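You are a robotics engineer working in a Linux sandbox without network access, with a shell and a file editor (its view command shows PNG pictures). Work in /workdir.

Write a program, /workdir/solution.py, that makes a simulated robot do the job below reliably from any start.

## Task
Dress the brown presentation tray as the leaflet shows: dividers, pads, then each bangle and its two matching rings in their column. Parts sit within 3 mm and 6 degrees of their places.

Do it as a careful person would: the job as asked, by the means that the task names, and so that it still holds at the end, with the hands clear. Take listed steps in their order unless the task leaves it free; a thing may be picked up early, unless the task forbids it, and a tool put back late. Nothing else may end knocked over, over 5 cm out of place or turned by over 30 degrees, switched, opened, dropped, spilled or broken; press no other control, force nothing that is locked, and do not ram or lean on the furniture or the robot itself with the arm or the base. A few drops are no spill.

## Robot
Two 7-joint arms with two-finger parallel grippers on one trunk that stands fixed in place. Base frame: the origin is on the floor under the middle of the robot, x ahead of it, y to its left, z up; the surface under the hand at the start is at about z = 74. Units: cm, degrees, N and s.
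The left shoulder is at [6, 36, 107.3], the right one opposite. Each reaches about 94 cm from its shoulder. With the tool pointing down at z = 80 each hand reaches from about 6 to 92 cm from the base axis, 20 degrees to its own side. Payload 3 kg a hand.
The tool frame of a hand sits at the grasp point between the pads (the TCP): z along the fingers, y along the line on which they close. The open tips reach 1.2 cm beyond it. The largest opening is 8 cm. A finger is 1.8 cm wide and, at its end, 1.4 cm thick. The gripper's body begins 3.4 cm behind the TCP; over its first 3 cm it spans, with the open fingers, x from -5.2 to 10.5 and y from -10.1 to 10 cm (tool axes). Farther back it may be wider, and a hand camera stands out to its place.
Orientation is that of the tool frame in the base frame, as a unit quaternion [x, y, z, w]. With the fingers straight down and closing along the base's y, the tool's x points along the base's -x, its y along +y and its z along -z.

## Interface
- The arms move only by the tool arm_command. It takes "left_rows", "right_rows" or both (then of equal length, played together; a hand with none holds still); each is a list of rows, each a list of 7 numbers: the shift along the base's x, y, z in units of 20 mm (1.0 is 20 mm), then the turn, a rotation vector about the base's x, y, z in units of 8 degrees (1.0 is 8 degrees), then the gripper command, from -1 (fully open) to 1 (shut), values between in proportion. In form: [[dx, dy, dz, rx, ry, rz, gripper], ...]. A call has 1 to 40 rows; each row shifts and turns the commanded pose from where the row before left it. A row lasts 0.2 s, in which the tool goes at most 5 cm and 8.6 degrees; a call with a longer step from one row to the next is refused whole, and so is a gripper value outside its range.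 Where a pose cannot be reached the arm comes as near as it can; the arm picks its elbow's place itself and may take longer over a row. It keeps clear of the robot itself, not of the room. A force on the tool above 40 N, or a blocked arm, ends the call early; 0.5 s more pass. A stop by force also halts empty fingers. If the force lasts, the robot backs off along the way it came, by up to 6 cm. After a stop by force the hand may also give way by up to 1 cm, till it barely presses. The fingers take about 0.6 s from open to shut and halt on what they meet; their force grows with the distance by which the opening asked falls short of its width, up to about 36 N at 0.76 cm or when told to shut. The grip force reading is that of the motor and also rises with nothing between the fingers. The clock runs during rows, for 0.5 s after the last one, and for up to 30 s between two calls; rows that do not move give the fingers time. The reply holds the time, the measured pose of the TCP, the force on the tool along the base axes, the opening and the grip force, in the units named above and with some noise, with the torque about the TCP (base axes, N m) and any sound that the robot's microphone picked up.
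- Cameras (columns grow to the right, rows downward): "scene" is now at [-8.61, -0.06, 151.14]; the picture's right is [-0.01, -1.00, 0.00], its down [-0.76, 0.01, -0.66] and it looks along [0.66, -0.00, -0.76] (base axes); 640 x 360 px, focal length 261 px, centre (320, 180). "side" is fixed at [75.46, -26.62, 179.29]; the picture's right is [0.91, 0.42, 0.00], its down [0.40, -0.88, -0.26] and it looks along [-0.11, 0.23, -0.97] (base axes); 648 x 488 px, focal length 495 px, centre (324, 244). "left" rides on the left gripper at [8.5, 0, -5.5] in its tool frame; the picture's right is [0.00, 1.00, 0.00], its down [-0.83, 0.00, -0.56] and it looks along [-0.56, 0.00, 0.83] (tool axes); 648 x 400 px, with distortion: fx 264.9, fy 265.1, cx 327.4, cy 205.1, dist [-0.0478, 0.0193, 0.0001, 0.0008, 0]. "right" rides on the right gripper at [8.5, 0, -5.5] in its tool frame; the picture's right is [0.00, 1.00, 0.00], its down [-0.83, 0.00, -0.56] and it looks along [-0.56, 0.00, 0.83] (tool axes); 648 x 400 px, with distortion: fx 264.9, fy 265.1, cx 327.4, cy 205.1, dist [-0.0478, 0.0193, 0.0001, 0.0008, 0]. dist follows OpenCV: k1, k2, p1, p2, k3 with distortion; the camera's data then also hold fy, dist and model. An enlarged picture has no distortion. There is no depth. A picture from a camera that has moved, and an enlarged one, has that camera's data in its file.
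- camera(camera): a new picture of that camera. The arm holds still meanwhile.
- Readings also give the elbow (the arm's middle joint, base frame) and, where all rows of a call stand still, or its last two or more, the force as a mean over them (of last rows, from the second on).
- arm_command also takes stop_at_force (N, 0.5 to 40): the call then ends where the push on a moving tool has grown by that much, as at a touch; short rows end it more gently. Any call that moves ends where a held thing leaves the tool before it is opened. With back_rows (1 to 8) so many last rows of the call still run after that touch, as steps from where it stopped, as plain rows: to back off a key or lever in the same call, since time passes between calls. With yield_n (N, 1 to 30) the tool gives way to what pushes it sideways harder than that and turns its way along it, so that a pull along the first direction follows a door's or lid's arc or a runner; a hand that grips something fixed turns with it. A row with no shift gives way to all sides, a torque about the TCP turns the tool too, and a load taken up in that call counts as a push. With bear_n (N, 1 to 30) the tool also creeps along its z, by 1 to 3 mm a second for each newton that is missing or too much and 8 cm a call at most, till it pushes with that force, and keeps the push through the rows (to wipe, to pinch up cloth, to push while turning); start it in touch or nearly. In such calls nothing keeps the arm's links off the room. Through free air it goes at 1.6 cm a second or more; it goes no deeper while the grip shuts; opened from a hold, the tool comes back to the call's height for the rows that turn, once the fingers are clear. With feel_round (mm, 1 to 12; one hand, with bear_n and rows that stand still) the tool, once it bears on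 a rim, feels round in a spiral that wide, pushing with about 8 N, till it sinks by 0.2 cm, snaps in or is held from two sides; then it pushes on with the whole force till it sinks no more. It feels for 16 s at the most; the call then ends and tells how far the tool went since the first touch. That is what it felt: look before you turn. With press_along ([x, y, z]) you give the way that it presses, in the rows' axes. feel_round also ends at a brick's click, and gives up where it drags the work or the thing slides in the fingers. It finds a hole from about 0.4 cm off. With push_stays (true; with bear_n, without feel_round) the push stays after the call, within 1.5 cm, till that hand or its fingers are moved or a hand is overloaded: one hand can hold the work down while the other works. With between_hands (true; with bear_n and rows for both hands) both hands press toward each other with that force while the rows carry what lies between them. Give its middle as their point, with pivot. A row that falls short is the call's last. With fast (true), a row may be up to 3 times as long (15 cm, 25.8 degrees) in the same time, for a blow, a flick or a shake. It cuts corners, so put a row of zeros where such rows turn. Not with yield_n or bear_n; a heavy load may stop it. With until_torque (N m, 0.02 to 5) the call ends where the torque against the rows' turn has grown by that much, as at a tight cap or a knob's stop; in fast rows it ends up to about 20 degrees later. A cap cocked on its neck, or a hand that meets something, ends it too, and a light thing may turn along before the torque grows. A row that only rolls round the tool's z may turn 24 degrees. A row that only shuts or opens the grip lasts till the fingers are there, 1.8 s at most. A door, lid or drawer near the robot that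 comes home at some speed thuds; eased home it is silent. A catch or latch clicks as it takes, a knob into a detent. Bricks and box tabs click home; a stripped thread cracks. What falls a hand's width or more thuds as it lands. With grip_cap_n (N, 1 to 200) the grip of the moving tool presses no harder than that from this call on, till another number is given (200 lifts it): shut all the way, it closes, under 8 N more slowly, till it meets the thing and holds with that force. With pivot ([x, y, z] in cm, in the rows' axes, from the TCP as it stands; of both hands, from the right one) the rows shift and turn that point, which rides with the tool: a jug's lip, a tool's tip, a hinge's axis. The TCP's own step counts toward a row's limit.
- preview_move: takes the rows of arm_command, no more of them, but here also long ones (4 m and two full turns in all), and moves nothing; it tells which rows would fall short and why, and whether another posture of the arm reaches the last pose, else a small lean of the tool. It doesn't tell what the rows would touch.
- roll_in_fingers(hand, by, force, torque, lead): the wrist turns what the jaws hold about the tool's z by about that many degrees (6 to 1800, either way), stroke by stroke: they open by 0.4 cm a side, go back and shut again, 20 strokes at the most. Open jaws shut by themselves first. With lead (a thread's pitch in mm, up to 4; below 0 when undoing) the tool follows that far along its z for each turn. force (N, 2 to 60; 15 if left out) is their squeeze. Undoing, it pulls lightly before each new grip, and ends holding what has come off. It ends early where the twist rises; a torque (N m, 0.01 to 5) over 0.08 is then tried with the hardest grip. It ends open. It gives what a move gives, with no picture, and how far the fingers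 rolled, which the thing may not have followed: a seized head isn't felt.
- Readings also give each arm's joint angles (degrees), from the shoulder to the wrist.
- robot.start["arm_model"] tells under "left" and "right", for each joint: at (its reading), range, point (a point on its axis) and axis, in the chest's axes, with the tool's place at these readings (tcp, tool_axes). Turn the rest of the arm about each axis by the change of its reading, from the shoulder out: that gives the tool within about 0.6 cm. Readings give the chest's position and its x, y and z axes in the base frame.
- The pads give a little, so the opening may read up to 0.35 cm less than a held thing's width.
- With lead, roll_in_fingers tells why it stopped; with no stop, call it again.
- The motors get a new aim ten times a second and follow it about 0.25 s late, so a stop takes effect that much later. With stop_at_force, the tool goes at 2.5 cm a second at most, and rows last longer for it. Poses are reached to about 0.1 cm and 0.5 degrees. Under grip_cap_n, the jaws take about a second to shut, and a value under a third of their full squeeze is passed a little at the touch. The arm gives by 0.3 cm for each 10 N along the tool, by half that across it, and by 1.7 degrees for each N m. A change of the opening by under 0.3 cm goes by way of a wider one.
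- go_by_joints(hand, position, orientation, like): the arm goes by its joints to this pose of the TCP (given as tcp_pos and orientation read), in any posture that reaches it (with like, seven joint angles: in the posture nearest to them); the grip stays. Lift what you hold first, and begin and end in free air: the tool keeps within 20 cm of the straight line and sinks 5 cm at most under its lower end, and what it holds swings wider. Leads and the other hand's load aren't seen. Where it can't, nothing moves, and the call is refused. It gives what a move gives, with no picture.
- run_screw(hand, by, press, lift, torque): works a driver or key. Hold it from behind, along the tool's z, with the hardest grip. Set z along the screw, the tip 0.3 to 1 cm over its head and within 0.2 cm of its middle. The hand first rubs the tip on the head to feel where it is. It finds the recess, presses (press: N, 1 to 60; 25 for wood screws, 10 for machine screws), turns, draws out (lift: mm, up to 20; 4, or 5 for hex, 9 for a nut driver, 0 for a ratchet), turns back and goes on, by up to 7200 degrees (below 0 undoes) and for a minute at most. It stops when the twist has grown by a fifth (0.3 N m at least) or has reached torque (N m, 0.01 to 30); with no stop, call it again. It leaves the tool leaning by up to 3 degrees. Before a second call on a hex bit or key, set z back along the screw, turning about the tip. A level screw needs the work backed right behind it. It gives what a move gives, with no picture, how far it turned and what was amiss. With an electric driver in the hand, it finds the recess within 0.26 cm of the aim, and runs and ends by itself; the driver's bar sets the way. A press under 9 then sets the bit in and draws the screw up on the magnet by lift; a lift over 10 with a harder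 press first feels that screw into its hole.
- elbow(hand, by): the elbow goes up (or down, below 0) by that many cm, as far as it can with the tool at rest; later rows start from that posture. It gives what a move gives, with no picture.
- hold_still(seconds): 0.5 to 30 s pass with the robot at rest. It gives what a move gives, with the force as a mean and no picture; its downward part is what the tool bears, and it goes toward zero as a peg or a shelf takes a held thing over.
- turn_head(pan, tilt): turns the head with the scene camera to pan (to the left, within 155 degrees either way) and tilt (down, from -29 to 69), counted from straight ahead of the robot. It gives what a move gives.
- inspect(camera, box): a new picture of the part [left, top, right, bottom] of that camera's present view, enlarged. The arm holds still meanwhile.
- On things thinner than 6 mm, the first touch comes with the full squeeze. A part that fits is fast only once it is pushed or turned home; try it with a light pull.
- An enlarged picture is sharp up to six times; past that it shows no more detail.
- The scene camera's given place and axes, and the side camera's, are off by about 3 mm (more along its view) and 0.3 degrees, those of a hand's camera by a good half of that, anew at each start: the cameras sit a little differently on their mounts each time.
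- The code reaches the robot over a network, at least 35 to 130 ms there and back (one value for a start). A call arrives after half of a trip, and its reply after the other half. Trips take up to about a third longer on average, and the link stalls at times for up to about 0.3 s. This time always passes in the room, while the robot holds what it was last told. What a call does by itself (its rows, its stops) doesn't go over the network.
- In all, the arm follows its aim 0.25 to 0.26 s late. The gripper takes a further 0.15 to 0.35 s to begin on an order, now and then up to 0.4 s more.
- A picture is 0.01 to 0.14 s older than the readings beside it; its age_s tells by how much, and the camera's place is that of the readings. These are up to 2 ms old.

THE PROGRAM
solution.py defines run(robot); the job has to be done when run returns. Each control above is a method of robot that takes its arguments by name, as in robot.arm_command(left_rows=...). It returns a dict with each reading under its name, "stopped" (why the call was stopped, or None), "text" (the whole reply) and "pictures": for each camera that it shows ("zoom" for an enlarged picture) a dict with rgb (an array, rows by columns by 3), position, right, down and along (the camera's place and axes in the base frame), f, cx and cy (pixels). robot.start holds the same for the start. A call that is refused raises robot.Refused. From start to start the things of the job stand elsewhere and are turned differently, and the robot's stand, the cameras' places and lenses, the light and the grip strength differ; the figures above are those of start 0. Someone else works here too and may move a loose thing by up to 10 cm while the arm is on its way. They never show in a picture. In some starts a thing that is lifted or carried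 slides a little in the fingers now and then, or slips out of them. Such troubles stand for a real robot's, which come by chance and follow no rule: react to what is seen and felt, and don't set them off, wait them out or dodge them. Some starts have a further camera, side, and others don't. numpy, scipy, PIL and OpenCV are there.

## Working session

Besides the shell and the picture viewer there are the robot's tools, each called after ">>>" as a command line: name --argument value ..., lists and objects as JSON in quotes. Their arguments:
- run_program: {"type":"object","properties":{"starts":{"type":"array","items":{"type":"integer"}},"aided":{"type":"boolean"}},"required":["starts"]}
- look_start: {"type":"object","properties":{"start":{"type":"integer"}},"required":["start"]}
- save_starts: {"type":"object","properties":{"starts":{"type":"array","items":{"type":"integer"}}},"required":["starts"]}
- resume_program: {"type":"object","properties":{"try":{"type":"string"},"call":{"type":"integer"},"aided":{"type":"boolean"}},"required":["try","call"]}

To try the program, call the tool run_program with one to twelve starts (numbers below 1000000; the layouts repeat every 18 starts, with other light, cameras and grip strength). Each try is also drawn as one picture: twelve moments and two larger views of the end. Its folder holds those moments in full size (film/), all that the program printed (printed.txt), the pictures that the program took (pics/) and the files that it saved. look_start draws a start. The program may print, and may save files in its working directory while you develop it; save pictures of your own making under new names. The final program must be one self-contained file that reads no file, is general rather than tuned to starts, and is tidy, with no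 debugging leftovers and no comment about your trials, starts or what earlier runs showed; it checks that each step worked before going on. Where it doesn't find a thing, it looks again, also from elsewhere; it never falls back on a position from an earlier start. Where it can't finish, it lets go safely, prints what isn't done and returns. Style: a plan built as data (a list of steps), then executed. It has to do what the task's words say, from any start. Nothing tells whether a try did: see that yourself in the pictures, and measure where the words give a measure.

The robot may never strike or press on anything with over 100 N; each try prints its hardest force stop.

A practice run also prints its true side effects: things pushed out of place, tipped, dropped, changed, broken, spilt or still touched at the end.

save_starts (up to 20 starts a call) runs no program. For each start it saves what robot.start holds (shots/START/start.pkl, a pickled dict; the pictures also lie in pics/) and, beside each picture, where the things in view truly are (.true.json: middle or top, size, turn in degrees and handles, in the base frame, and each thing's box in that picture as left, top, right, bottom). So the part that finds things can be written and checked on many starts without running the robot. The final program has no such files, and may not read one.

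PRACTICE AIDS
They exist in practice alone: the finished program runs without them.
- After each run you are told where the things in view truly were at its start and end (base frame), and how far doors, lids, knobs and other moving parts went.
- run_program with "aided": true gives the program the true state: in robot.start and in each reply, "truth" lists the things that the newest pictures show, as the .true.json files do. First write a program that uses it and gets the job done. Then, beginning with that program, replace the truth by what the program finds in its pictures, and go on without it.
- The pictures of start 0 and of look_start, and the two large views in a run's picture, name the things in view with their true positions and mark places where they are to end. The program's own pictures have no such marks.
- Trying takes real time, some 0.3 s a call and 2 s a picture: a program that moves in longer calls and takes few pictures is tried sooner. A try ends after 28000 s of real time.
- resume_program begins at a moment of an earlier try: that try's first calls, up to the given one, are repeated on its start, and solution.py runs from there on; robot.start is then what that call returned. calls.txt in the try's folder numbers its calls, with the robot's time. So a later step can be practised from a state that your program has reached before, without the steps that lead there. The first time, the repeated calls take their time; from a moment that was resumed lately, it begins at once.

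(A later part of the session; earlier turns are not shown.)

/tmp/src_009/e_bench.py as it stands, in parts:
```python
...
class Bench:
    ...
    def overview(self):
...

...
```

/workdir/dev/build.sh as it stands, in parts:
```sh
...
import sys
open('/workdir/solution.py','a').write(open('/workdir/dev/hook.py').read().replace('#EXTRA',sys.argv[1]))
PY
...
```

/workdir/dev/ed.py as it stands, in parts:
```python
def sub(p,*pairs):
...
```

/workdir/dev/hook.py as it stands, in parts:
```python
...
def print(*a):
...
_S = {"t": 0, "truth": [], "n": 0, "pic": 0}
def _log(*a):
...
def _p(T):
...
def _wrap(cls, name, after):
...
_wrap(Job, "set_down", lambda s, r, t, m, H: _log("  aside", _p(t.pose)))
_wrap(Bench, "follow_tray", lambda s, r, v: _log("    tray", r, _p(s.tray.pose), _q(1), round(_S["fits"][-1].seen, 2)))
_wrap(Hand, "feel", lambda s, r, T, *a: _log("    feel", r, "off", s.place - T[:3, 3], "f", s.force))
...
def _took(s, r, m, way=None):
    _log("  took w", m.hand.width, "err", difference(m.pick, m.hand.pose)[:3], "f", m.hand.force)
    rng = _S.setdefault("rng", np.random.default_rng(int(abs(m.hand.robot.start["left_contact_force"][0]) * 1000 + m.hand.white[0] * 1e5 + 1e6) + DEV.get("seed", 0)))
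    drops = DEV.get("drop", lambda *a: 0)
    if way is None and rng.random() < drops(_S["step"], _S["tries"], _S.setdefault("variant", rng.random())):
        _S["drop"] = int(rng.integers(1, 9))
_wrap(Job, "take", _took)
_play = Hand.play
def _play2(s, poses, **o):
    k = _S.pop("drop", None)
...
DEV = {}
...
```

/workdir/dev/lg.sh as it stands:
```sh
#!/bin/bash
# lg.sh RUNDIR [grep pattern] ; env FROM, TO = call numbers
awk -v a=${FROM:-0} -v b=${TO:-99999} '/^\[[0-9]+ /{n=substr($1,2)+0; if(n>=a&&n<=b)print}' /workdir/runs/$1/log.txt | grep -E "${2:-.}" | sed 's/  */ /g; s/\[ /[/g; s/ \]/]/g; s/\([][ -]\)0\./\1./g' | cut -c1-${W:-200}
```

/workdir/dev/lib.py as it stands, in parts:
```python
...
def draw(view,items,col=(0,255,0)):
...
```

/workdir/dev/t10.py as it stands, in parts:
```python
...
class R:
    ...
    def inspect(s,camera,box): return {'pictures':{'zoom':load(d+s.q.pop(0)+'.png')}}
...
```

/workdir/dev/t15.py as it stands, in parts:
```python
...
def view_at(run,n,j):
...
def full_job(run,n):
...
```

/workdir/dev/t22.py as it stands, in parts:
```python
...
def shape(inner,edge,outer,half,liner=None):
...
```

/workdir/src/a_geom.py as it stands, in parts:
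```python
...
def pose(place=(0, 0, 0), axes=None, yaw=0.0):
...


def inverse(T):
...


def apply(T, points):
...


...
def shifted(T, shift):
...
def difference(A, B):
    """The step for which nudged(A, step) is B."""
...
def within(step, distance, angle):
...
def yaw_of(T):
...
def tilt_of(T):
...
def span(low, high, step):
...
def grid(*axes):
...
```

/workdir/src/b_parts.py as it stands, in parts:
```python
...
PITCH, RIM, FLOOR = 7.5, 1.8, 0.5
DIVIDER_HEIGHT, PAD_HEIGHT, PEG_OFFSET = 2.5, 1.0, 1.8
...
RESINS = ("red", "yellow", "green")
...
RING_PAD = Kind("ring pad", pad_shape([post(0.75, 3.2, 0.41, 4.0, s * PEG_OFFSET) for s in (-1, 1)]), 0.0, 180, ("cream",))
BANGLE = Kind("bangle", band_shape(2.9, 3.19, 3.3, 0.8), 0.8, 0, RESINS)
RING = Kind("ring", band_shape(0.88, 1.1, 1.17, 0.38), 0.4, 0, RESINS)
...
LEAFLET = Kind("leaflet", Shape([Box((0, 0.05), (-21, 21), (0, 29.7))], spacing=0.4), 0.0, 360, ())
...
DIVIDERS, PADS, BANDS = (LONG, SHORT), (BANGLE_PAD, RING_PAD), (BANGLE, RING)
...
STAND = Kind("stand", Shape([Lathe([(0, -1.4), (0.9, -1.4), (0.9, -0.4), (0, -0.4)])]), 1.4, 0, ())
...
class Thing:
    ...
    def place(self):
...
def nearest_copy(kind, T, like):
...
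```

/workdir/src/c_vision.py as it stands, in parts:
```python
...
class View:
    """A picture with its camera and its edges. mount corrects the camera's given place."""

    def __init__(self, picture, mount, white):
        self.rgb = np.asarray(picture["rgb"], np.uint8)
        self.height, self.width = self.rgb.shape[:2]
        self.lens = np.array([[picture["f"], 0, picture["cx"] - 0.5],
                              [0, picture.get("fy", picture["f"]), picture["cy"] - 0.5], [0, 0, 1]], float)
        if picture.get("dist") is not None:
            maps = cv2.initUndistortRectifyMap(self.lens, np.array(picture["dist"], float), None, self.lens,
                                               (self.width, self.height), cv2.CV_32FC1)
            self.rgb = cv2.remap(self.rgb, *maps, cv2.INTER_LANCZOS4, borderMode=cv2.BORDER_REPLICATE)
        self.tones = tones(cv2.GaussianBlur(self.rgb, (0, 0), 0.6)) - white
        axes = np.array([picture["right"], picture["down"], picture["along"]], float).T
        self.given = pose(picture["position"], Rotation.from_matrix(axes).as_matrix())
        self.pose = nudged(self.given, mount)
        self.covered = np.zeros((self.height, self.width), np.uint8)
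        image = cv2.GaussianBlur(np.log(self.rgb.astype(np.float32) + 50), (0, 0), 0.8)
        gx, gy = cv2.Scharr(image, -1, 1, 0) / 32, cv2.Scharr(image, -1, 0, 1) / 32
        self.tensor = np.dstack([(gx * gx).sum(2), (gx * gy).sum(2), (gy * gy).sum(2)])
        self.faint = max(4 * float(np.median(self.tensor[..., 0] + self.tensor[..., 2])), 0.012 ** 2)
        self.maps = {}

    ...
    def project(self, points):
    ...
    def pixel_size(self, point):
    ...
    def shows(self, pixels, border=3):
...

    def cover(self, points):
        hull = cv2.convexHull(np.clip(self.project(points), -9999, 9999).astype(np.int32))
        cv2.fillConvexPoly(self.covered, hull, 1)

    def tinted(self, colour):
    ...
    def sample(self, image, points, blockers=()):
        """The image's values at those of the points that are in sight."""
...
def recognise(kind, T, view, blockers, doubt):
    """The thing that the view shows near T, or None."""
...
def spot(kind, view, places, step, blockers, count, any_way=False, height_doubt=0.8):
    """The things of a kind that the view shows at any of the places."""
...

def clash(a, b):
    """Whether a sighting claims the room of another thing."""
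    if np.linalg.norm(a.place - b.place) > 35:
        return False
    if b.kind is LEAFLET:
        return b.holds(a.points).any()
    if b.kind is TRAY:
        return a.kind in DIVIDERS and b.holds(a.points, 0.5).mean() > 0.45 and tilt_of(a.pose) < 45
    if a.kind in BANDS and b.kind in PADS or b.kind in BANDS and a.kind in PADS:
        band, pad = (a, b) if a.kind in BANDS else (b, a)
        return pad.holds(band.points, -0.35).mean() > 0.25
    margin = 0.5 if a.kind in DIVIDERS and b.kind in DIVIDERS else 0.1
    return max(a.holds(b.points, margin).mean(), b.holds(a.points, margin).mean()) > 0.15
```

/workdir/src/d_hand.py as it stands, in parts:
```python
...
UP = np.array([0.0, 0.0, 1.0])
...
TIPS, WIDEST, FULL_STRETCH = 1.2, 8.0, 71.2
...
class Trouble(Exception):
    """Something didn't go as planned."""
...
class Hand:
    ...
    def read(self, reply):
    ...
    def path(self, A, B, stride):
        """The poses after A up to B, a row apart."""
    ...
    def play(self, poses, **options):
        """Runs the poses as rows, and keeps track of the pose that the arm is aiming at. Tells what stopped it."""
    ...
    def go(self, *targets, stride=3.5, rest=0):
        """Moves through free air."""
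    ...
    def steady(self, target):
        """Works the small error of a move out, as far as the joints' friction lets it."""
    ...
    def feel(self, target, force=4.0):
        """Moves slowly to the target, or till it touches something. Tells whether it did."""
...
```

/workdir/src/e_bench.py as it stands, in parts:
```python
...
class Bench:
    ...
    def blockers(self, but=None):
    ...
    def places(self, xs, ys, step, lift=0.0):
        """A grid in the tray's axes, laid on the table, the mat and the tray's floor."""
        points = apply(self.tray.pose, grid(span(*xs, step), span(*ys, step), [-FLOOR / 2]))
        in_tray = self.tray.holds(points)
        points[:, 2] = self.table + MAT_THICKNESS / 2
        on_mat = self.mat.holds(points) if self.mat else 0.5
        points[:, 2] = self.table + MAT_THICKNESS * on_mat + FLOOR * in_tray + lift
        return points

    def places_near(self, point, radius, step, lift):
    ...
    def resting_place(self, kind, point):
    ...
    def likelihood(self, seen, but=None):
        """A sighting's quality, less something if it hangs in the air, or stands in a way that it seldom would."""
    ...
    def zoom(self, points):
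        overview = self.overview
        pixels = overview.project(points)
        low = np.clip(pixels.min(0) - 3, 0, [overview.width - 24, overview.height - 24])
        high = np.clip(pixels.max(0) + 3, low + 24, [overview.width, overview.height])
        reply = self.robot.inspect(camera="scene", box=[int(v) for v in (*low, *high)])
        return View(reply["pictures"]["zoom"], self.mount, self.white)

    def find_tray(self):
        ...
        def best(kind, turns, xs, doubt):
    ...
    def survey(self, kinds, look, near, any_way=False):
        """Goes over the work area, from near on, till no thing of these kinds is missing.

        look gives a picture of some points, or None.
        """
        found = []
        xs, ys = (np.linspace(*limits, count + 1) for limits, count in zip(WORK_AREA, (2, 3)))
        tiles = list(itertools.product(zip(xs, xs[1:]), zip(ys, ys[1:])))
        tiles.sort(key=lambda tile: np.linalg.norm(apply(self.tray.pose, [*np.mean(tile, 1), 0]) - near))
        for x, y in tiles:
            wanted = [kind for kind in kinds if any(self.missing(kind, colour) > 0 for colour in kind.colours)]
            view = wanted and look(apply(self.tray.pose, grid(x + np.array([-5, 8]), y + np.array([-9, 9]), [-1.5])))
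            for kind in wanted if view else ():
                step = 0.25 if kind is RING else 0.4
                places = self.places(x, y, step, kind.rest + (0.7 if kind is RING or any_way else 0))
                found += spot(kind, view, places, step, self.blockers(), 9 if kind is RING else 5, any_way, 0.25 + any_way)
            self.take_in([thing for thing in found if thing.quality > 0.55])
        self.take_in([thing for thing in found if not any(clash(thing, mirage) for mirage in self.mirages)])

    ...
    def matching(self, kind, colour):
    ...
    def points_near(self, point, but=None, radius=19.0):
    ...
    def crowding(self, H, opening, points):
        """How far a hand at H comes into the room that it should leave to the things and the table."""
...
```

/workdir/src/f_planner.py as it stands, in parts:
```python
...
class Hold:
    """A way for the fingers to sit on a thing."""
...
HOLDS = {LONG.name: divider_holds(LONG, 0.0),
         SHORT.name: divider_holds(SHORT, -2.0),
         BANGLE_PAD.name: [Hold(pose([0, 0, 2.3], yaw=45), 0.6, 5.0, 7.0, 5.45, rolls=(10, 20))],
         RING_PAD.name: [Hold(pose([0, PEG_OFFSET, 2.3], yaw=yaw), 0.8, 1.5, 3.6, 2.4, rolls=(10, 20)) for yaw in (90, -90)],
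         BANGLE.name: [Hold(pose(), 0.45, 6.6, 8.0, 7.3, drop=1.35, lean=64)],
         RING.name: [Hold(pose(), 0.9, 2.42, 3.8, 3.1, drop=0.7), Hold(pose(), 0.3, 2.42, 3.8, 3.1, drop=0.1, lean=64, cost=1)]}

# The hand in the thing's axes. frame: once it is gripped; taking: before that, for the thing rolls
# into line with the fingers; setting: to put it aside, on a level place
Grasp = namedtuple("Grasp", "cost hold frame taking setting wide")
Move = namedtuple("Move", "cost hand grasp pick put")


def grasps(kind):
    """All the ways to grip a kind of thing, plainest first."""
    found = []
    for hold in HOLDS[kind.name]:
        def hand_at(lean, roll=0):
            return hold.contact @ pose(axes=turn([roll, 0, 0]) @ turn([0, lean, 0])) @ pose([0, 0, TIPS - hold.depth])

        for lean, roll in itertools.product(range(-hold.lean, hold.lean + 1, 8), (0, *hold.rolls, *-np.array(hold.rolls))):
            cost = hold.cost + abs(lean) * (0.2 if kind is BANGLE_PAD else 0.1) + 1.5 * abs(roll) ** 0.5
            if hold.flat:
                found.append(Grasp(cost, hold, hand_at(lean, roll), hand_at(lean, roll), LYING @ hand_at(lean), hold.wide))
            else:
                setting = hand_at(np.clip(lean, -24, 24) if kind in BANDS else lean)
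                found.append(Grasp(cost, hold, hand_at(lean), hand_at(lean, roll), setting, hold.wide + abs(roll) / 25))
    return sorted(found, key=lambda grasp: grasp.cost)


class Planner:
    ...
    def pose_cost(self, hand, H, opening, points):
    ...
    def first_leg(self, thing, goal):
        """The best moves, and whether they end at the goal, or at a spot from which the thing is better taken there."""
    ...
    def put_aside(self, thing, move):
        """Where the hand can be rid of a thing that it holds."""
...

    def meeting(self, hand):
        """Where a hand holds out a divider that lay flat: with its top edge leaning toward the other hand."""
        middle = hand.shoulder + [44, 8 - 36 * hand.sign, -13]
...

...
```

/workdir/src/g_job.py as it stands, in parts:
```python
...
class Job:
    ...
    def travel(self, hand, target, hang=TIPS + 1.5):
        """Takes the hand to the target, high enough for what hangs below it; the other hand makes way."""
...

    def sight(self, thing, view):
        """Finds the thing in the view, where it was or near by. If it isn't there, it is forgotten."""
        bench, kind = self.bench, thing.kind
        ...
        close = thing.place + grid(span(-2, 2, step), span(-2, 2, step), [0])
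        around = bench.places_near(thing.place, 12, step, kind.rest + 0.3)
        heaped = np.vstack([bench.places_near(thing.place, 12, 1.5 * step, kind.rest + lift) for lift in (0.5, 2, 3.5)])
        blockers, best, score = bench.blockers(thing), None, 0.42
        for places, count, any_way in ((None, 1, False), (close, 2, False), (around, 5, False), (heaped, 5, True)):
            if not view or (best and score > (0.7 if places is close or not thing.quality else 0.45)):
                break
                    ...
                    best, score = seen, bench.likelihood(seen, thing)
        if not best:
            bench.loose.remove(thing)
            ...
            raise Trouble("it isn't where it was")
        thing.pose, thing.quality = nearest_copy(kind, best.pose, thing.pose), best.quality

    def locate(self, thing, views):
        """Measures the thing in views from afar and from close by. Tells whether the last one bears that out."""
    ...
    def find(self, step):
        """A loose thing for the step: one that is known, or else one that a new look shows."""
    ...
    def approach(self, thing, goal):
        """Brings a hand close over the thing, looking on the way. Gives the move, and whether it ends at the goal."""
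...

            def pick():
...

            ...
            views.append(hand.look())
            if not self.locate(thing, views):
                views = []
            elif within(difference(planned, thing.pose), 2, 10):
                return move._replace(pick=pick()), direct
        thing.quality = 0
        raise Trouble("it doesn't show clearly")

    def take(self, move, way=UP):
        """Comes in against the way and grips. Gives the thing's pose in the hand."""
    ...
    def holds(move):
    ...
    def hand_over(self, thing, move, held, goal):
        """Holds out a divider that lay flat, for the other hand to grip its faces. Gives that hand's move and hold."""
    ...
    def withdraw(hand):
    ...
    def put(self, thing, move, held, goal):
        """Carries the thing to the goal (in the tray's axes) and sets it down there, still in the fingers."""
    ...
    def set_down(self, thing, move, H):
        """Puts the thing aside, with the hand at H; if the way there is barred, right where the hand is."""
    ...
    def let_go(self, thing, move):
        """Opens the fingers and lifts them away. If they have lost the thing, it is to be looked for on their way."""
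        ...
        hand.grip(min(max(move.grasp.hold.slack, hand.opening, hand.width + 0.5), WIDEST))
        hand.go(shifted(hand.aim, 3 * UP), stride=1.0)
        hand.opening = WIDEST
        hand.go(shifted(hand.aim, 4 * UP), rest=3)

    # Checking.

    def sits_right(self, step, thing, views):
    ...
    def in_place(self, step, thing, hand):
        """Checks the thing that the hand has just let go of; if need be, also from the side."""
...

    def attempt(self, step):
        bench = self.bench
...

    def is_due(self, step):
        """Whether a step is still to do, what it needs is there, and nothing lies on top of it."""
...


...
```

```bash
cd /workdir/dev && python - <<'E'
from ed import sub
sub('src/e_bench.py','''        """A grid in the tray's axes, laid on the table, the mat and the tray's floor."""
        points = apply(self.tray.pose, grid(span(*xs, step), span(*ys, step), [-FLOOR / 2]))
        in_tray = self.tray.holds(points)
''','''        """A grid in the tray's axes, laid on the table, the mat, the tray's floor and the pads in it."""
        points = apply(self.tray.pose, grid(span(*xs, step), span(*ys, step), [-FLOOR / 2]))
        lift += FLOOR * self.tray.holds(points)
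        lift += PAD_HEIGHT * np.any([pad.holds(points + UP, 0.2) for pad in self.placed.values() if pad.kind in PADS], 0)
''','MAT_THICKNESS * on_mat + FLOOR * in_tray + lift','MAT_THICKNESS * on_mat + lift',
'''                places = self.places(x, y, step, kind.rest + (0.7 if kind is RING or any_way else 0))
''','''                standing = kind is RING and not self.holders
                places = self.places(x, y, step, STAND.rest if standing else kind.rest + 0.5 * any_way)
''')
sub('src/f_planner.py','''         RING.name: [Hold(pose(), 0.9, 2.42, 3.8, 3.1, drop=0.7), Hold(pose(), 0.3, 2.42, 3.8, 3.1, drop=0.1, lean=64, cost=1)]}
''','''         RING.name: [Hold(pose(), 0.9, 2.42, 3.8, 3.1, drop=0.7),
                     Hold(pose(), 0.3, 2.42, 3.8, 3.1, drop=0.1, lean=64, cost=1),
                     Hold(pose(), 0.2, 2.42, 2.9, 3.1, drop=0.1, lean=48, cost=2.5)]}

# With the fingertips on top, to draw it along.
DRAGS = {BANGLE.name: [Hold(pose([0, 0, BANGLE.rest]), -0.2, 0.0, 5.7, 5.7, lean=16)],
         RING.name: [Hold(pose([0, 0, RING.rest]), -0.2, 0.0, 0.1, 0.1, lean=16)]}
''','''def grasps(kind):
    """All the ways to grip a kind of thing, plainest first."""
    found = []
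    for hold in HOLDS[kind.name]:
''','''def grasps(kind, holds=HOLDS):
    """All the ways to grip a kind of thing, plainest first."""
    found = []
    for hold in holds[kind.name]:
''','''    def meeting(self, hand):
''','''    def drag(self, thing, goal):
        """For a band that lies in a cell with no room for the fingers round it: the move that draws it to its goal
        (a bangle), or to where there is room (a ring). None for all else."""
        kind, start, end = thing.kind, thing.place * [1, 1, 0], None
        if kind is BANGLE and np.linalg.norm(thing.place - goal[:3, 3]) < 1.2:
            end = goal[:3, 3]
        for pad in self.bench.placed.values():
            x, y, z = apply(inverse(pad.pose), thing.place)
            if kind is RING and pad.kind is RING_PAD and 1.3 < abs(x) < 3.6 and 0.6 < abs(y) < 3.6 and z < 2.3:
                start, end = (apply(pad.pose, [2.3 * np.sign(x), side, PAD_HEIGHT + kind.rest]) for side in (np.clip(y, -1.8, 1.8), 0))
                end -= (thing.place - start) * [0.5, 0.5, 0]
        if end is None:
            return None
        way, points = (end - start) * [1, 1, 0], self.bench.points_near(end, thing)
        moves = [Move(grasp.cost + cost + self.pose_cost(hand, shifted(H, way), grasp.wide, points), hand, grasp, H, shifted(H, way))
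                 for grasp, hand in itertools.product(grasps(kind, DRAGS), self.hands)
                 for cost, H in self.poses(hand, kind, pose(end - way), grasp.frame, grasp.wide, points)]
        return min(moves, key=lambda move: move.cost, default=None)

    def meeting(self, hand):
''')
sub('src/g_job.py','for lift in (0.5, 2, 3.5)])','for lift in (0.3, 1.3, 2.5)])',
'kind.rest + 0.3)\n','kind.rest + 0.2)\n',
'''        blockers, best, score = bench.blockers(thing), None, 0.42
''','''        blockers, best, score = bench.blockers(thing), None, 0.3 if kind is RING else 0.42
''','''        thing.pose, thing.quality = nearest_copy(kind, best.pose, thing.pose), best.quality
''','''        sunk, ray = max(bench.resting_place(kind, best.place)[2] - best.place[2], 0), view.eye - best.place
        thing.pose, thing.quality = nearest_copy(kind, shifted(best.pose, sunk * ray / ray[2]), thing.pose), best.quality
''','''            if not self.locate(thing, views):
                views = []
            elif within(difference(planned, thing.pose), 2, 10):
                return move._replace(pick=pick()), direct
''','''            crowded = len(views) < 3 and self.planner.pose_cost(hand, pick(), hand.opening, self.bench.points_near(thing.place, thing))
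            if not self.locate(thing, views):
                views = []
            elif within(difference(planned, thing.pose), 2, 10):
                points = self.bench.points_near(thing.place, thing)
                if len(views) > 2 or self.bench.crowding(pick(), hand.opening, points) < 0.25:
                    return move._replace(pick=pick()), direct
''','''    # Checking.
''','''    def draw(self, thing, move):
        """Presses the fingertips on the thing and draws it along."""
        hand, way = move.hand, move.put[:3, 3] - move.pick[:3, 3]
        hand.opening = move.grasp.wide
        self.travel(hand, shifted(move.pick, 2.5 * UP))
        hand.steady(shifted(move.pick, 2.5 * UP))
        try:
            if hand.feel(shifted(move.pick, -0.6 * UP)):
                poses = hand.path(hand.aim, shifted(hand.aim, way), 0.2)
                hand.play(poses + poses[-1:] * 2, bear_n=3, press_along=[0, 0, -1])
                thing.pose = shifted(thing.pose, way)
        finally:
            self.clear(hand)

    # Checking.
''','''        hand.go(shifted(hand.aim, 3 * UP), stride=1.0)
        hand.opening = WIDEST
        hand.go(shifted(hand.aim, 4 * UP), rest=3)
''','''        self.clear(hand)

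    @staticmethod
    def clear(hand):
        hand.go(shifted(hand.aim, 3 * UP), stride=1.0)
        hand.opening = WIDEST
        hand.go(shifted(hand.aim, 4 * UP), rest=3)
''')
sub('src/g_job.py','''            crowded = len(views) < 3 and self.planner.pose_cost(hand, pick(), hand.opening, self.bench.points_near(thing.place, thing))
''','')
s=open('/workdir/src/g_job.py').read()
a=s.index('    def attempt(self, step):'); b=s.index('    def is_due(')
s=s[:a]+'''    def carry(self, thing, step):
        """Brings the thing to its place, or first to a handier spot. Gives the hand, and whether it was its place."""
        goal = self.bench.tray.pose @ step.goal
        move, direct = self.approach(thing, goal)
        try:
            held = self.take(move)
            if move.grasp.hold.flat and direct:
                giver = move.hand
                move, held = self.hand_over(thing, move, held, goal)
                self.withdraw(giver)
            if direct:
                self.put(thing, move, held, step.goal)
            else:
                self.set_down(thing, move, move.put)
        except Exception:
            if self.holds(move):
                self.set_down(thing, move, self.planner.put_aside(thing, move))
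            raise
        finally:
            self.let_go(thing, move)
        return move.hand, direct

    def attempt(self, step):
        bench = self.bench
        thing = self.find(step)
        drag = self.planner.drag(thing, bench.tray.pose @ step.goal)
        if drag:
            self.draw(thing, drag)
        hand, direct = (drag.hand, True) if drag and thing.kind is BANGLE else self.carry(thing, step)
        if not direct:
            hand, direct = self.carry(thing, step)
        if not (direct and self.in_place(step, thing, hand)):
            raise Trouble("it doesn't sit in its place")
        thing.pose = bench.tray.pose @ step.goal
        bench.loose.remove(thing)
        bench.placed[step.name] = thing

'''+s[b:]
open('/workdir/src/g_job.py','w').write(s)
sub('dev/hook.py','''_wrap(Bench, "follow_tray"''','''_wrap(Job, "draw", lambda s, r, t, m: _log("  draw", m.hand.side, f"cost {m.cost:.1f}", _p(m.pick), m.put[:3, 3]))
_wrap(Bench, "follow_tray"''')
E
cat > t31.py <<'E'
from t30 import *
for run,n,c in (('015_start14',389,(66.6,-15.2,77.4)),('015_start1',385,(71.8,-3.3,76.9))):
    j=full_job(run,n); b=j.bench; v=view_at(run,n,j); th=min(b.matching(RING,'red'),key=lambda t:t.quality)
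    t=time.process_time()
    try: j.sight(th,v); print(th.place,c,tilt_of(th.pose),th.quality,time.process_time()-t)
    except Trouble as e: print(e); continue
    goal=b.tray.pose@b.plan[12].goal
    m=j.planner.drag(th,goal); print(m and (m.hand.side,m.cost,m.pick[:3,3],yaw_of(m.pick),tilt_of(m.pick),m.put[:3,3]))
    if m: th.pose=pose((th.place+m.put[:3,3]-m.pick[:3,3])*[1,1,0]+[0,0,76.9])
    mv,d=j.planner.first_leg(th,goal); m=mv[0]; print(d,m.hand.side,m.cost,m.grasp.cost,m.pick[:3,3],yaw_of(m.pick),tilt_of(m.pick),m.put[:3,3])
    bg=b.placed.pop('red bangle'); g=bg.pose; bg.pose=shifted(g,[.3,.1,0]); m=j.planner.drag(bg,g); print(m and (m.hand.side,m.cost,m.pick[:3,3],yaw_of(m.pick),tilt_of(m.pick),m.put[:3,3]))
E
python t31.py
```

```text
it isn't where it was
[71.6  -3.46 77.3 ] (71.8, -3.3, 76.9) 16.119297969787134 0.52119493355655 5.683939035
('right', np.float64(0.683573604742146), array([71.76, -3.46, 78.76]), 119.99999999999999, 0.0, array([71.83, -2.59, 78.76]))
True left 4.774890206347335 2.5 [71.67 -2.59 77.9 ] 0.0 0.0 [73.96 14.22 78.06]
('left', np.float64(1.810242133002303), array([81.58, 12.56, 79.55]), 0.0, 8.000000000000027, array([81.28, 12.46, 79.55]))
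```

```bash
cd /workdir/dev && python - <<'E'
from ed import sub
sub('src/c_vision.py','''    def __init__(self, picture, mount, white):
        self.rgb =''','''    def __init__(self, picture, mount, white, camera="scene"):
        self.white, self.camera = white, camera
        self.rgb =''','''    def cover(self, points):
        hull = cv2.convexHull(np.clip(self.project(points), -9999, 9999).astype(np.int32))
        cv2.fillConvexPoly(self.covered, hull, 1)
''','''    def hull(self, points):
        return cv2.convexHull(np.clip(self.project(points), -9999, 9999).astype(np.int32))

    def cover(self, points):
        cv2.fillConvexPoly(self.covered, self.hull(points), 1)

    def enlarged(self, robot, points):
        """A new, enlarged picture of these points, from a camera that hasn't moved since this one."""
        pixels = self.project(points)
        low = np.clip(pixels.min(0) - 3, 0, [self.width - 24, self.height - 24])
        high = np.clip(pixels.max(0) + 3, low + 24, [self.width, self.height])
        reply = robot.inspect(camera=self.camera, box=[int(v) for v in (*low, *high)])
        return View(reply["pictures"]["zoom"], difference(self.given, self.pose), self.white, self.camera)
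''','''def clash(a, b):
''','''def stains(thing, view, places, others):
    """The few places at which a thing's colour shows most, apart from the other things that have it."""
    mask = view.tinted(thing.colour).astype(np.float32)
    for other in others:
        if other.colour == thing.colour or other.kind is LEAFLET:
            cv2.fillConvexPoly(mask, view.hull(apply(other.pose, 1.15 * other.kind.shape.skin)), 0)
    size = int(2 * thing.kind.shape.high[0] / view.pixel_size(thing.place)) + 1
    places = places[view.shows(view.project(places))]
    shares = view.sample(cv2.blur(mask, (size, size)), places)
    for _ in range(3):
        if shares.max(initial=0) > 0.06:
            place = places[shares.argmax()]
            shares[np.linalg.norm(places - place, axis=1) < 3] = 0
            yield place


def clash(a, b):
''')
sub('src/d_hand.py','self.mount, self.white)\n','self.mount, self.white, self.side)\n')
sub('src/e_bench.py','''        overview = self.overview
        pixels = overview.project(points)
        low = np.clip(pixels.min(0) - 3, 0, [overview.width - 24, overview.height - 24])
        high = np.clip(pixels.max(0) + 3, low + 24, [overview.width, overview.height])
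        reply = self.robot.inspect(camera="scene", box=[int(v) for v in (*low, *high)])
        return View(reply["pictures"]["zoom"], self.mount, self.white)
''','''        return self.overview.enlarged(self.robot, points)
''')
s=open('/workdir/src/g_job.py').read()
a=s.index('    def sight(self, thing, view):'); b=s.index('        if not best:')
s=s[:a]+'''    def searches(self, thing, view):
        """Ever wider and slower searches for a thing: what each finds, and how good a find makes the next needless."""
        bench, kind, blockers = self.bench, thing.kind, self.bench.blockers(thing)
        step = 0.2 if kind is RING else 0.3
        if thing.quality:
            yield filter(None, [recognise(kind, thing.pose, view, blockers, (0.5, 0.5, 0.5, 5, 5, 3))]), 0.7
            yield spot(kind, view, thing.place + grid(span(-2, 2, step), span(-2, 2, step), [0]), step, blockers, 2), 0.45
        around = bench.places_near(thing.place, 12, step, kind.rest + 0.2)
        yield spot(kind, view, around, step, blockers, 5), 0.45 if thing.quality else 0.7
        heaped = np.vstack([bench.places_near(thing.place, 12, 1.5 * step, kind.rest + lift) for lift in (0.3, 1.3, 2.5)])
        yield spot(kind, view, heaped, 1.5 * step, blockers, 5, True), 0.55
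        for place in stains(thing, view, around, blockers) if kind is RING else ():
            closer = view.enlarged(bench.robot, place + grid((-4, 4), (-4, 4), [0]))
            yield spot(kind, closer, heaped[np.linalg.norm(heaped - place, axis=1) < 2.5], 1.5 * step, blockers, 3, True), 0.45

    def sight(self, thing, view):
        """Finds the thing in the view, where it was or near by. If it isn't there, it is forgotten."""
        bench, kind = self.bench, thing.kind
        best, score = None, 0.3 if kind is RING else 0.42
        for sightings, enough in self.searches(thing, view) if view else ():
            for seen in sightings:
                if seen.colour == thing.colour and bench.likelihood(seen, thing) > score:
                    best, score = seen, bench.likelihood(seen, thing)
            if score > enough:
                break
'''+s[b:]
open('/workdir/src/g_job.py','w').write(s)
sub('dev/hook.py','int(rng.integers(1, 9))','int(rng.integers(*DEV.get("rows", (1, 9))))',
'''_play = Hand.play
''','''_ease = Job.ease_off
def _ease_off(hand, target):
    if DEV.get("miss") and "bangle" in _S["step"] and _S["tries"] == 0:
        a = _S["rng"].random() * 6.3; target = shifted(target, DEV["miss"] * np.array([np.cos(a), np.sin(a), 0])); _log("FORCED MISS")
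    _ease(hand, target)
Job.ease_off = staticmethod(_ease_off)
_play = Hand.play
''')
E
cat > t31.py <<'E'
from t30 import *
for run,n,c in (('015_start14',389,(66.6,-15.2,77.4)),('015_start1',385,(71.8,-3.3,76.9))):
    j=full_job(run,n); b=j.bench; v=view_at(run,n,j); th=min(b.matching(RING,'red'),key=lambda t:t.quality)
    for col in RESINS:
        th.colour=col; print(col,list(stains(th,v,b.places_near(th.place,12,.2,.6),b.blockers(th))))
E
python t31.py; cd ..;  dev/build.sh dev 'DEV["troubles"]=16
DEV["drop"]=lambda name,tries,v: (0.7 if tries==0 and name.endswith(" ring") else 0.0)
DEV["rows"]=(4,11); DEV["miss"]=0.33
DEV["stop"]=lambda name,v,t: t>1500'
```

```text
red [array([ 66.74, -15.3 ,  77.1 ]), array([ 69.54, -16.28,  76.1 ])]
yellow [array([ 60.8 , -28.92,  75.6 ])]
green []
red [array([70.92, -3.75, 77.16])]
yellow [array([ 65.37, -13.38,  75.66])]
green []
1877 solution.py
```

>>> run_program --starts '[2,3,4,13,15]' --aided true

```text
start 2: the program ran to its end; ended at 1393 s after 526 calls; force stops 0; side effects: none; picture: runs/016_start2/film.png
truly, at the start (base frame, cm): long divider middle [71.9, -22.5, 76.5], turned -90.0 degrees; short divider middle [65.5, -22.5, 76.5], turned -90.0 degrees; short divider middle [68.7, -22.5, 76.5], turned -90.0 degrees; bangle pad middle [41.1, 41.1, 75.6], turned -165.0 degrees; red resin bangle middle [63.9, 22.2, 75.8], turned -2.0 degrees; ring pad middle [56.5, 44.4, 77.0], turned -169.0 degrees; yellow resin ring middle [55.5, -18.5, 76.4], turned -90.0 degrees; yellow resin ring middle [50.5, -13.5, 76.4], turned -90.0 degrees; bangle pad middle [79.4, 37.0, 75.6], turned 108.0 degrees; green resin bangle middle [67.1, 44.6, 75.8], turned 38.0 degrees; ring pad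 middle [60.0, 33.1, 77.0], turned -90.0 degrees; red resin ring middle [50.5, -23.5, 76.4], turned -90.0 degrees; red resin ring middle [55.5, -13.5, 76.4], turned -90.0 degrees; bangle pad middle [42.2, 26.1, 75.6], turned 176.0 degrees; yellow resin bangle middle [69.3, 33.5, 75.8], turned -90.0 degrees; ring pad middle [42.4, 10.1, 76.5], turned -108.0 degrees
truly, at the end (base frame, cm): long divider middle [62.8, 4.3, 76.7], turned -90.0 degrees; short divider middle [62.7, 8.1, 76.7], turned -180.0 degrees; short divider middle [62.7, 0.6, 76.7], turned -180.0 degrees; bangle pad middle [66.5, -3.2, 77.1], turned -180.0 degrees; red resin bangle middle [66.6, 11.9, 77.3], turned -1.0 degrees; ring pad middle [59.1, -3.2, 77.5], turned 90.0 degrees; yellow resin ring middle [55.5, -18.5, 76.4], turned -90.0 degrees; yellow resin ring middle [50.5, -13.5, 76.4], turned -90.0 degrees; bangle pad middle [59.1, 4.4, 77.1], turned 90.0 degrees; green resin bangle middle [66.8, -3.2, 77.3], turned 38.0 degrees; ring pad middle [66.5, 4.3, 77.5], turned -90.0 degrees; red resin ring middle [50.5, -23.5, 76.4], turned -90.0 degrees; red resin ring middle [57.0, -1.8, 76.9], turned 96.0 degrees; bangle pad middle [66.5, 11.8, 77.1], turned -180.0 degrees; yellow resin bangle middle [58.9, 4.6, 77.3], turned -90.0 degrees; ring pad middle [58.9, 11.8, 77.5], turned -90.0 degrees

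start 3: the program ran to its end; ended at 1049 s after 587 calls; force stops 0; side effects: none; picture: runs/016_start3/film.png
truly, at the start (base frame, cm): long divider middle [76.9, -27.5, 76.5], turned -90.0 degrees; short divider middle [70.5, -27.5, 76.5], turned -90.0 degrees; short divider middle [73.7, -27.5, 76.5], turned -90.0 degrees; bangle pad middle [53.6, 37.2, 76.6], turned -170.0 degrees; red resin bangle middle [52.7, 14.8, 75.8], turned 28.0 degrees; ring pad middle [46.5, 26.0, 76.0], turned 156.0 degrees; yellow resin ring middle [60.5, -23.5, 76.4], turned -90.0 degrees; yellow resin ring middle [55.5, -18.5, 76.4], turned -90.0 degrees; bangle pad middle [65.0, 18.7, 76.6], turned -90.0 degrees; green resin bangle middle [76.6, 20.5, 75.8], turned -123.0 degrees; ring pad middle [65.0, 28.1, 77.0], turned -90.0 degrees; red resin ring middle [55.5, -28.5, 76.4], turned -90.0 degrees; red resin ring middle [60.5, -18.5, 76.4], turned -90.0 degrees; bangle pad middle [65.0, 37.5, 76.6], turned -90.0 degrees; yellow resin bangle middle [84.4, 35.1, 74.8], turned -7.0 degrees; ring pad middle [47.3, -6.9, 76.5], turned -169.0 degrees
truly, at the end (base frame, cm): long divider middle [67.2, 0.3, 76.7], turned -91.0 degrees; short divider middle [67.3, 4.0, 76.7], turned 179.0 degrees; short divider middle [67.2, -3.5, 76.7], turned 179.0 degrees; bangle pad middle [70.9, -7.2, 77.1], turned 179.0 degrees; red resin bangle middle [71.0, 7.7, 77.3], turned 28.0 degrees; ring pad middle [63.4, -7.2, 77.5], turned 90.0 degrees; yellow resin ring middle [70.9, -1.6, 76.9], turned -90.0 degrees; yellow resin ring middle [71.0, 2.0, 76.9], turned -89.0 degrees; bangle pad middle [71.0, 7.8, 77.1], turned -91.0 degrees; green resin bangle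 middle [71.1, -7.3, 77.3], turned -123.0 degrees; ring pad middle [63.5, 7.8, 77.5], turned -90.0 degrees; red resin ring middle [63.5, 9.5, 76.9], turned -90.0 degrees; red resin ring middle [63.6, 6.1, 76.9], turned -91.0 degrees; bangle pad middle [63.5, 0.3, 77.1], turned -91.0 degrees; yellow resin bangle middle [63.5, 0.4, 77.3], turned -8.0 degrees; ring pad middle [70.9, 0.3, 77.5], turned -91.0 degrees
Not done: left short divider

start 4: the program ran to its end; ended at 889 s after 478 calls; force stops 0; side effects: none; picture: runs/016_start4/film.png
truly, at the start (base frame, cm): long divider middle [81.9, -32.5, 76.5], turned -90.0 degrees; short divider middle [75.5, -32.5, 76.5], turned -90.0 degrees; short divider middle [78.7, -32.5, 76.5], turned -90.0 degrees; bangle pad middle [57.7, 21.8, 76.6], turned 176.0 degrees; red resin bangle middle [78.9, 20.1, 75.8], turned 177.0 degrees; ring pad middle [58.1, 32.2, 77.0], turned -113.0 degrees; yellow resin ring middle [65.5, -28.5, 76.4], turned -90.0 degrees; yellow resin ring middle [60.5, -23.5, 76.4], turned -90.0 degrees; bangle pad middle [70.0, 13.7, 76.6], turned -90.0 degrees; green resin bangle middle [85.8, 34.8, 75.5], turned 121.0 degrees; ring pad middle [70.0, 23.1, 77.0], turned -90.0 degrees; red resin ring middle [60.5, -33.5, 76.4], turned -90.0 degrees; red resin ring middle [65.5, -23.5, 76.4], turned -90.0 degrees; bangle pad middle [70.0, 32.5, 76.6], turned -90.0 degrees; yellow resin bangle middle [88.9, 22.2, 74.8], turned -51.0 degrees; ring pad middle [54.0, 9.9, 76.6], turned 81.0 degrees
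truly, at the end (base frame, cm): long divider middle [72.3, -5.9, 76.7], turned -91.0 degrees; short divider middle [72.4, -2.1, 76.7], turned 179.0 degrees; short divider middle [72.3, -9.7, 76.7], turned 179.0 degrees; bangle pad middle [68.6, -5.8, 77.1], turned 179.0 degrees; red resin bangle middle [76.3, 1.3, 77.3], turned 176.0 degrees; ring pad middle [68.5, -13.4, 77.5], turned -91.0 degrees; yellow resin ring middle [76.1, -7.8, 76.9], turned -91.0 degrees; yellow resin ring middle [76.1, -4.2, 76.9], turned -91.0 degrees; bangle pad middle [76.3, 1.5, 77.1], turned -91.0 degrees; green resin bangle middle [76.0, -13.3, 77.3], turned 91.0 degrees; ring pad middle [76.1, -6.0, 77.5], turned -91.0 degrees; red resin ring middle [68.7, -0.1, 76.9], turned -91.0 degrees; red resin ring middle [68.7, 3.4, 76.9], turned -120.0 degrees; bangle pad middle [76.0, -13.5, 77.1], turned -91.0 degrees; yellow resin bangle middle [68.5, -5.8, 77.3], turned -66.0 degrees; ring pad middle [68.8, 1.7, 77.5], turned 89.0 degrees
The tray is dressed.

start 13: the program ran to its end; ended at 958 s after 519 calls; force stops 0; side effects: none; picture: runs/016_start13/film.png
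truly, at the start (base frame, cm): long divider middle [76.9, -22.5, 76.5], turned -90.0 degrees; short divider middle [70.5, -22.5, 76.5], turned -90.0 degrees; short divider middle [73.7, -22.5, 76.5], turned -90.0 degrees; bangle pad middle [45.5, 23.1, 75.6], turned 32.0 degrees; red resin bangle middle [74.3, 24.5, 75.8], turned -90.0 degrees; ring pad middle [55.2, 34.5, 77.0], turned 67.0 degrees; yellow resin ring middle [60.5, -18.5, 76.4], turned -90.0 degrees; yellow resin ring middle [55.5, -13.5, 76.4], turned -90.0 degrees; bangle pad middle [65.0, 23.7, 76.6], turned -90.0 degrees; green resin bangle middle [80.9, 43.0, 75.5], turned -115.0 degrees; ring pad middle [65.0, 33.1, 77.0], turned -90.0 degrees; red resin ring middle [55.5, -23.5, 76.4], turned -90.0 degrees; red resin ring middle [60.5, -13.5, 76.4], turned -90.0 degrees; bangle pad middle [68.4, 41.9, 76.6], turned 180.0 degrees; yellow resin bangle middle [81.6, 33.1, 75.4], turned 100.0 degrees; ring pad middle [49.0, 8.3, 76.7], turned 58.0 degrees
truly, at the end (base frame, cm): long divider middle [67.6, 5.2, 76.7], turned -90.0 degrees; short divider middle [67.6, 9.0, 76.7], turned 180.0 degrees; short divider middle [67.6, 1.5, 76.7], turned 180.0 degrees; bangle pad middle [63.8, 5.3, 77.1], turned 0.0 degrees; red resin bangle middle [71.5, 12.8, 77.3], turned -90.0 degrees; ring pad middle [63.7, -2.3, 77.5], turned 90.0 degrees; yellow resin ring middle [71.3, 3.6, 76.9], turned -90.0 degrees; yellow resin ring middle [71.3, 7.1, 76.9], turned -133.0 degrees; bangle pad middle [71.4, 12.7, 77.1], turned -90.0 degrees; green resin bangle middle [71.4, -2.6, 77.3], turned -146.0 degrees; ring pad middle [71.4, 5.3, 77.5], turned -90.0 degrees; red resin ring middle [63.8, 10.9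, 76.9], turned -91.0 degrees; red resin ring middle [63.8, 14.5, 76.9], turned -165.0 degrees; bangle pad middle [71.3, -2.3, 77.1], turned 180.0 degrees; yellow resin bangle middle [63.7, 5.3, 77.3], turned 87.0 degrees; ring pad middle [63.8, 12.7, 77.5], turned 90.0 degrees
The tray is dressed.

start 15: the program ran to its end; ended at 1438 s after 638 calls; force stops 0; side effects: none; picture: runs/016_start15/film.png
truly, at the start (base frame, cm): long divider middle [76.9, -22.5, 76.5], turned -90.0 degrees; short divider middle [70.5, -22.5, 76.5], turned -90.0 degrees; short divider middle [73.7, -22.5, 76.5], turned -90.0 degrees; bangle pad middle [63.4, 37.6, 76.6], turned -78.0 degrees; red resin bangle middle [84.9, 34.3, 74.8], turned -180.0 degrees; ring pad middle [50.1, 43.0, 76.8], turned 117.0 degrees; yellow resin ring middle [60.5, -18.5, 76.4], turned -90.0 degrees; yellow resin ring middle [55.5, -13.5, 76.4], turned -90.0 degrees; bangle pad middle [65.0, 23.7, 76.6], turned -90.0 degrees; green resin bangle middle [76.8, 44.7, 75.8], turned -2.0 degrees; ring pad middle [48.3, 12.6, 76.6], turned -19.0 degrees; red resin ring middle [55.5, -23.5, 76.4], turned -90.0 degrees; red resin ring middle [60.5, -13.5, 76.4], turned -90.0 degrees; bangle pad middle [65.5, 46.8, 76.6], turned -90.0 degrees; yellow resin bangle middle [75.3, 27.5, 75.8], turned -150.0 degrees; ring pad middle [56.0, 23.7, 77.0], turned -90.0 degrees
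truly, at the end (base frame, cm): long divider middle [68.2, 5.4, 76.7], turned -92.0 degrees; short divider middle [68.5, 9.1, 76.7], turned 178.0 degrees; short divider middle [68.1, 1.6, 76.8], turned 178.0 degrees; bangle pad middle [64.5, 5.5, 77.1], turned -92.0 degrees; red resin bangle middle [72.4, 12.6, 77.3], turned 177.0 degrees; ring pad middle [64.2, -2.0, 77.5], turned 87.0 degrees; yellow resin ring middle [69.4, 0.4, 77.6], turned -142.0 degrees; yellow resin ring middle [72.1, 7.0, 76.9], turned -77.0 degrees; bangle pad middle [72.4, 12.7, 77.1], turned -93.0 degrees; green resin bangle middle [71.8, -2.4, 77.3], turned -5.0 degrees; ring pad middle [72.0, 5.1, 77.5], turned -93.0 degrees; red resin ring middle [61.7, -3.5, 76.9], turned -82.0 degrees; red resin ring middle [64.9, 14.9, 76.9], turned -92.0 degrees; bangle pad middle [71.7, -2.3, 77.1], turned -93.0 degrees; yellow resin bangle middle [64.6, 5.5, 77.3], turned -153.0 degrees; ring pad middle [64.8, 13.1, 77.5], turned -92.0 degrees
```

```bash
cd /workdir; for s in 2 3 15; do echo == $s; W=125 dev/lg.sh 016_start$s 'TROUBLE|FORCED DROP|in_place.*(False|bangle True)|STOP|aside|draw|Error|line|review.*False|END' | grep -v PRINT | grep -v "forced drop" | head -48; done
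```

```text
== 2
[237 442s] in_place red bangle False [.22 .18 -.01 .19 -.02 .] q .59 TRUE [.22 .22 .]
[237 442s] TROUBLE it doesn't sit in its place 
[243 456s] draw left cost .5 [67.06 12.76 79.49] yaw -120.0 tilt .0 [66.84 12.58 79.49]
[244 456s] in_place red bangle True [.12 -.01 -.03 .06 -.01 .] q .68 TRUE [.12 .12 .]
[265 485s] in_place yellow bangle False [-.31 -.04 -.01 .15 .04 .] q .79 TRUE [-.25 -.02 .]
[265 485s] TROUBLE it doesn't sit in its place 
[271 496s] draw left cost .7 [58.91 5.16 79.51] yaw -15.0 tilt .0 [59.22 5.19 79.51]
[272 496s] in_place yellow bangle True [-.12 -.03 -.01 .01 .03 .] q .81 TRUE [-.05 -.02 .]
[291 526s] in_place green bangle True [.22 .08 . .03 -.07 .] q .63 TRUE [.38 .11 .]
[302 544s] FORCED DROP row 8 [57.49 .51 81.82]
[318 575s] draw right cost .7 [56.84 -1.05 78.69] yaw 45.0 tilt .0 [56.72 -2.27 78.69]
[333 613s] TROUBLE the fingers met something on the way down 
[341 632s] draw right cost .7 [56.83 -1.63 78.69] yaw 60.0 tilt .0 [56.6 -2.27 78.69]
[358 695s] TROUBLE the fingers met something on the way down 
[373 742s] TROUBLE the fingers met something on the way down 
[388 806s] TROUBLE the fingers met something on the way down 
[402 852s] TROUBLE the fingers met something on the way down 
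[416 912s] TROUBLE the fingers met something on the way down 
[430 977s] TROUBLE the fingers met something on the way down 
[439 997s] draw right cost .7 [56.83 -1.63 78.69] yaw 45.0 tilt .0 [56.72 -2.27 78.69]
[454 1068s] TROUBLE the fingers met something on the way down 
[471 1157s] TROUBLE the fingers met something on the way down 
[485 1215s] TROUBLE the fingers met something on the way down 
[499 1282s] TROUBLE the fingers met something on the way down 
[512 1337s] TROUBLE the fingers met something on the way down 
[526 1393s] TROUBLE the fingers met something on the way down 
[526 1393s] END cpu 649.346610843
== 3
[148 279s] STOP stopped in row 9 (left hand): the held thing left the tool; the commanded pose is now the measured one
[151 284s] TROUBLE stopped in row 9 (left hand): the held thing left the tool 
[242 442s] in_place red bangle False [-.27 -.03 -.01 .13 .02 -.] q .58 TRUE [-.34 -.01 .]
[242 442s] TROUBLE it doesn't sit in its place 
[247 452s] draw left cost .6 [70.71 7.72 79.59] yaw -15.0 tilt .0 [70.99 7.75 79.59]
[248 452s] in_place red bangle True [-.02 -.01 -.03 .04 .07 -.] q .59 TRUE [-.18 .02 .]
[269 485s] in_place yellow bangle False [.04 .27 .01 .16 -.02 -.] q .67 TRUE [-.05 .28 .]
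[269 485s] TROUBLE it doesn't sit in its place 
[276 498s] draw left cost .7 [63.46 .6 79.6] yaw -75.0 tilt .0 [63.42 .33 79.6]
[277 498s] in_place yellow bangle True [.05 .07 . -.06 -.04 -.] q .79 TRUE [-.05 .08 .]
[299 529s] in_place green bangle False [.22 .15 -.01 -.21 -.21 -.] q .54 TRUE [.28 .11 .]
[299 529s] TROUBLE it doesn't sit in its place 
[307 550s] draw right cost .6 [71.08 -7.09 79.61] yaw 60.0 tilt .0 [70.85 -7.24 79.61]
[308 550s] in_place green bangle True [.09 .05 -. -.05 -.04 -.] q .56 TRUE [.18 .01 .]
[319 568s] FORCED DROP row 9 [62.54 .17 81.47]
[326 575s] TROUBLE it isn't where it was 
[397 713s] TROUBLE it isn't where it was 
[524 921s] FORCED DROP row 6 [61.92 -18.77 81.61]
[572 1019s] review left short divider False 2 [.46, .73] .53 [-.26 .08 .44 .19 -.25 -.] TRUE [.03 . -.05]
[579 1032s] review left short divider False 2 [.7, .77] .74 [-.17 .17 .17 . .13 -.05] TRUE [.03 . -.05]
[579 1032s] review left ring pad False 2 [.41, .61] .51 [-.38 -.08 .53 -.96 .83 .56] TRUE [-.08 -.01 -.04]
[587 1049s] END cpu 241.687604346
== 15
[227 428s] in_place red bangle False [.27 -.04 -.02 -.02 .22 .] q .65 TRUE [.12 -.08 .]
[227 428s] TROUBLE it doesn't sit in its place 
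[232 439s] draw left cost .5 [72.01 12.27 79.48] yaw -30.0 tilt .0 [71.74 12.32 79.48]
[233 439s] in_place red bangle True [.07 -.08 -.04 .08 .15 .] q .65 TRUE [-.08 -.08 .]
[253 466s] in_place yellow bangle False [.25 -.04 .01 . .1 .] q .81 TRUE [.15 -.12 .]
[253 466s] TROUBLE it doesn't sit in its place 
[258 479s] draw left cost .6 [64.37 4.88 79.52] yaw -45.0 tilt .0 [64.12 4.93 79.52]
[259 479s] in_place yellow bangle True [.1 -.03 -.02 .01 . .] q .82 TRUE [.05 -.12 .]
[276 506s] in_place green bangle True [.17 -.11 -.05 .1 .19 .] q .66 TRUE [.08 -.19 .]
[287 523s] FORCED DROP row 4 [61.12 -8.83 81.7]
[328 600s] FORCED DROP row 10 [60.07 -5.28 81.71]
[352 652s] TROUBLE the fingers met something on the way down 
[363 675s] draw right cost .7 [61.61 -4.32 78.73] yaw 30.0 tilt .0 [61.77 -2.28 78.73]
[381 744s] TROUBLE the fingers met something on the way down 
[388 760s] draw right cost 1.0 [61.61 -4.32 78.73] yaw 150.0 tilt .0 [61.61 -2.39 78.73]
[404 822s] TROUBLE the fingers met something on the way down 
[413 843s] draw right cost .7 [61.62 -3.46 78.73] yaw 120.0 tilt .0 [61.6 -2.52 78.73]
[430 908s] TROUBLE the fingers met something on the way down 
[445 984s] TROUBLE the fingers met something on the way down 
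[462 1063s] TROUBLE the fingers met something on the way down 
[477 1136s] TROUBLE the fingers met something on the way down 
[488 1153s] STOP stopped in row 11 (left hand): the held thing left the tool; the commanded pose is now the measured one
[491 1157s] TROUBLE stopped in row 11 (left hand): the held thing left the tool 
[530 1250s] aside [56.74 24.4 76.07] yaw -92.1 tilt .3
[533 1254s] TROUBLE it doesn't go into its place 
[568 1321s] FORCED DROP row 9 [68.51 -3.13 81.76]
[577 1330s] TROUBLE it isn't where it was 
[638 1433s] TROUBLE it isn't where it was 
[638 1433s] END cpu 473.161284213
```

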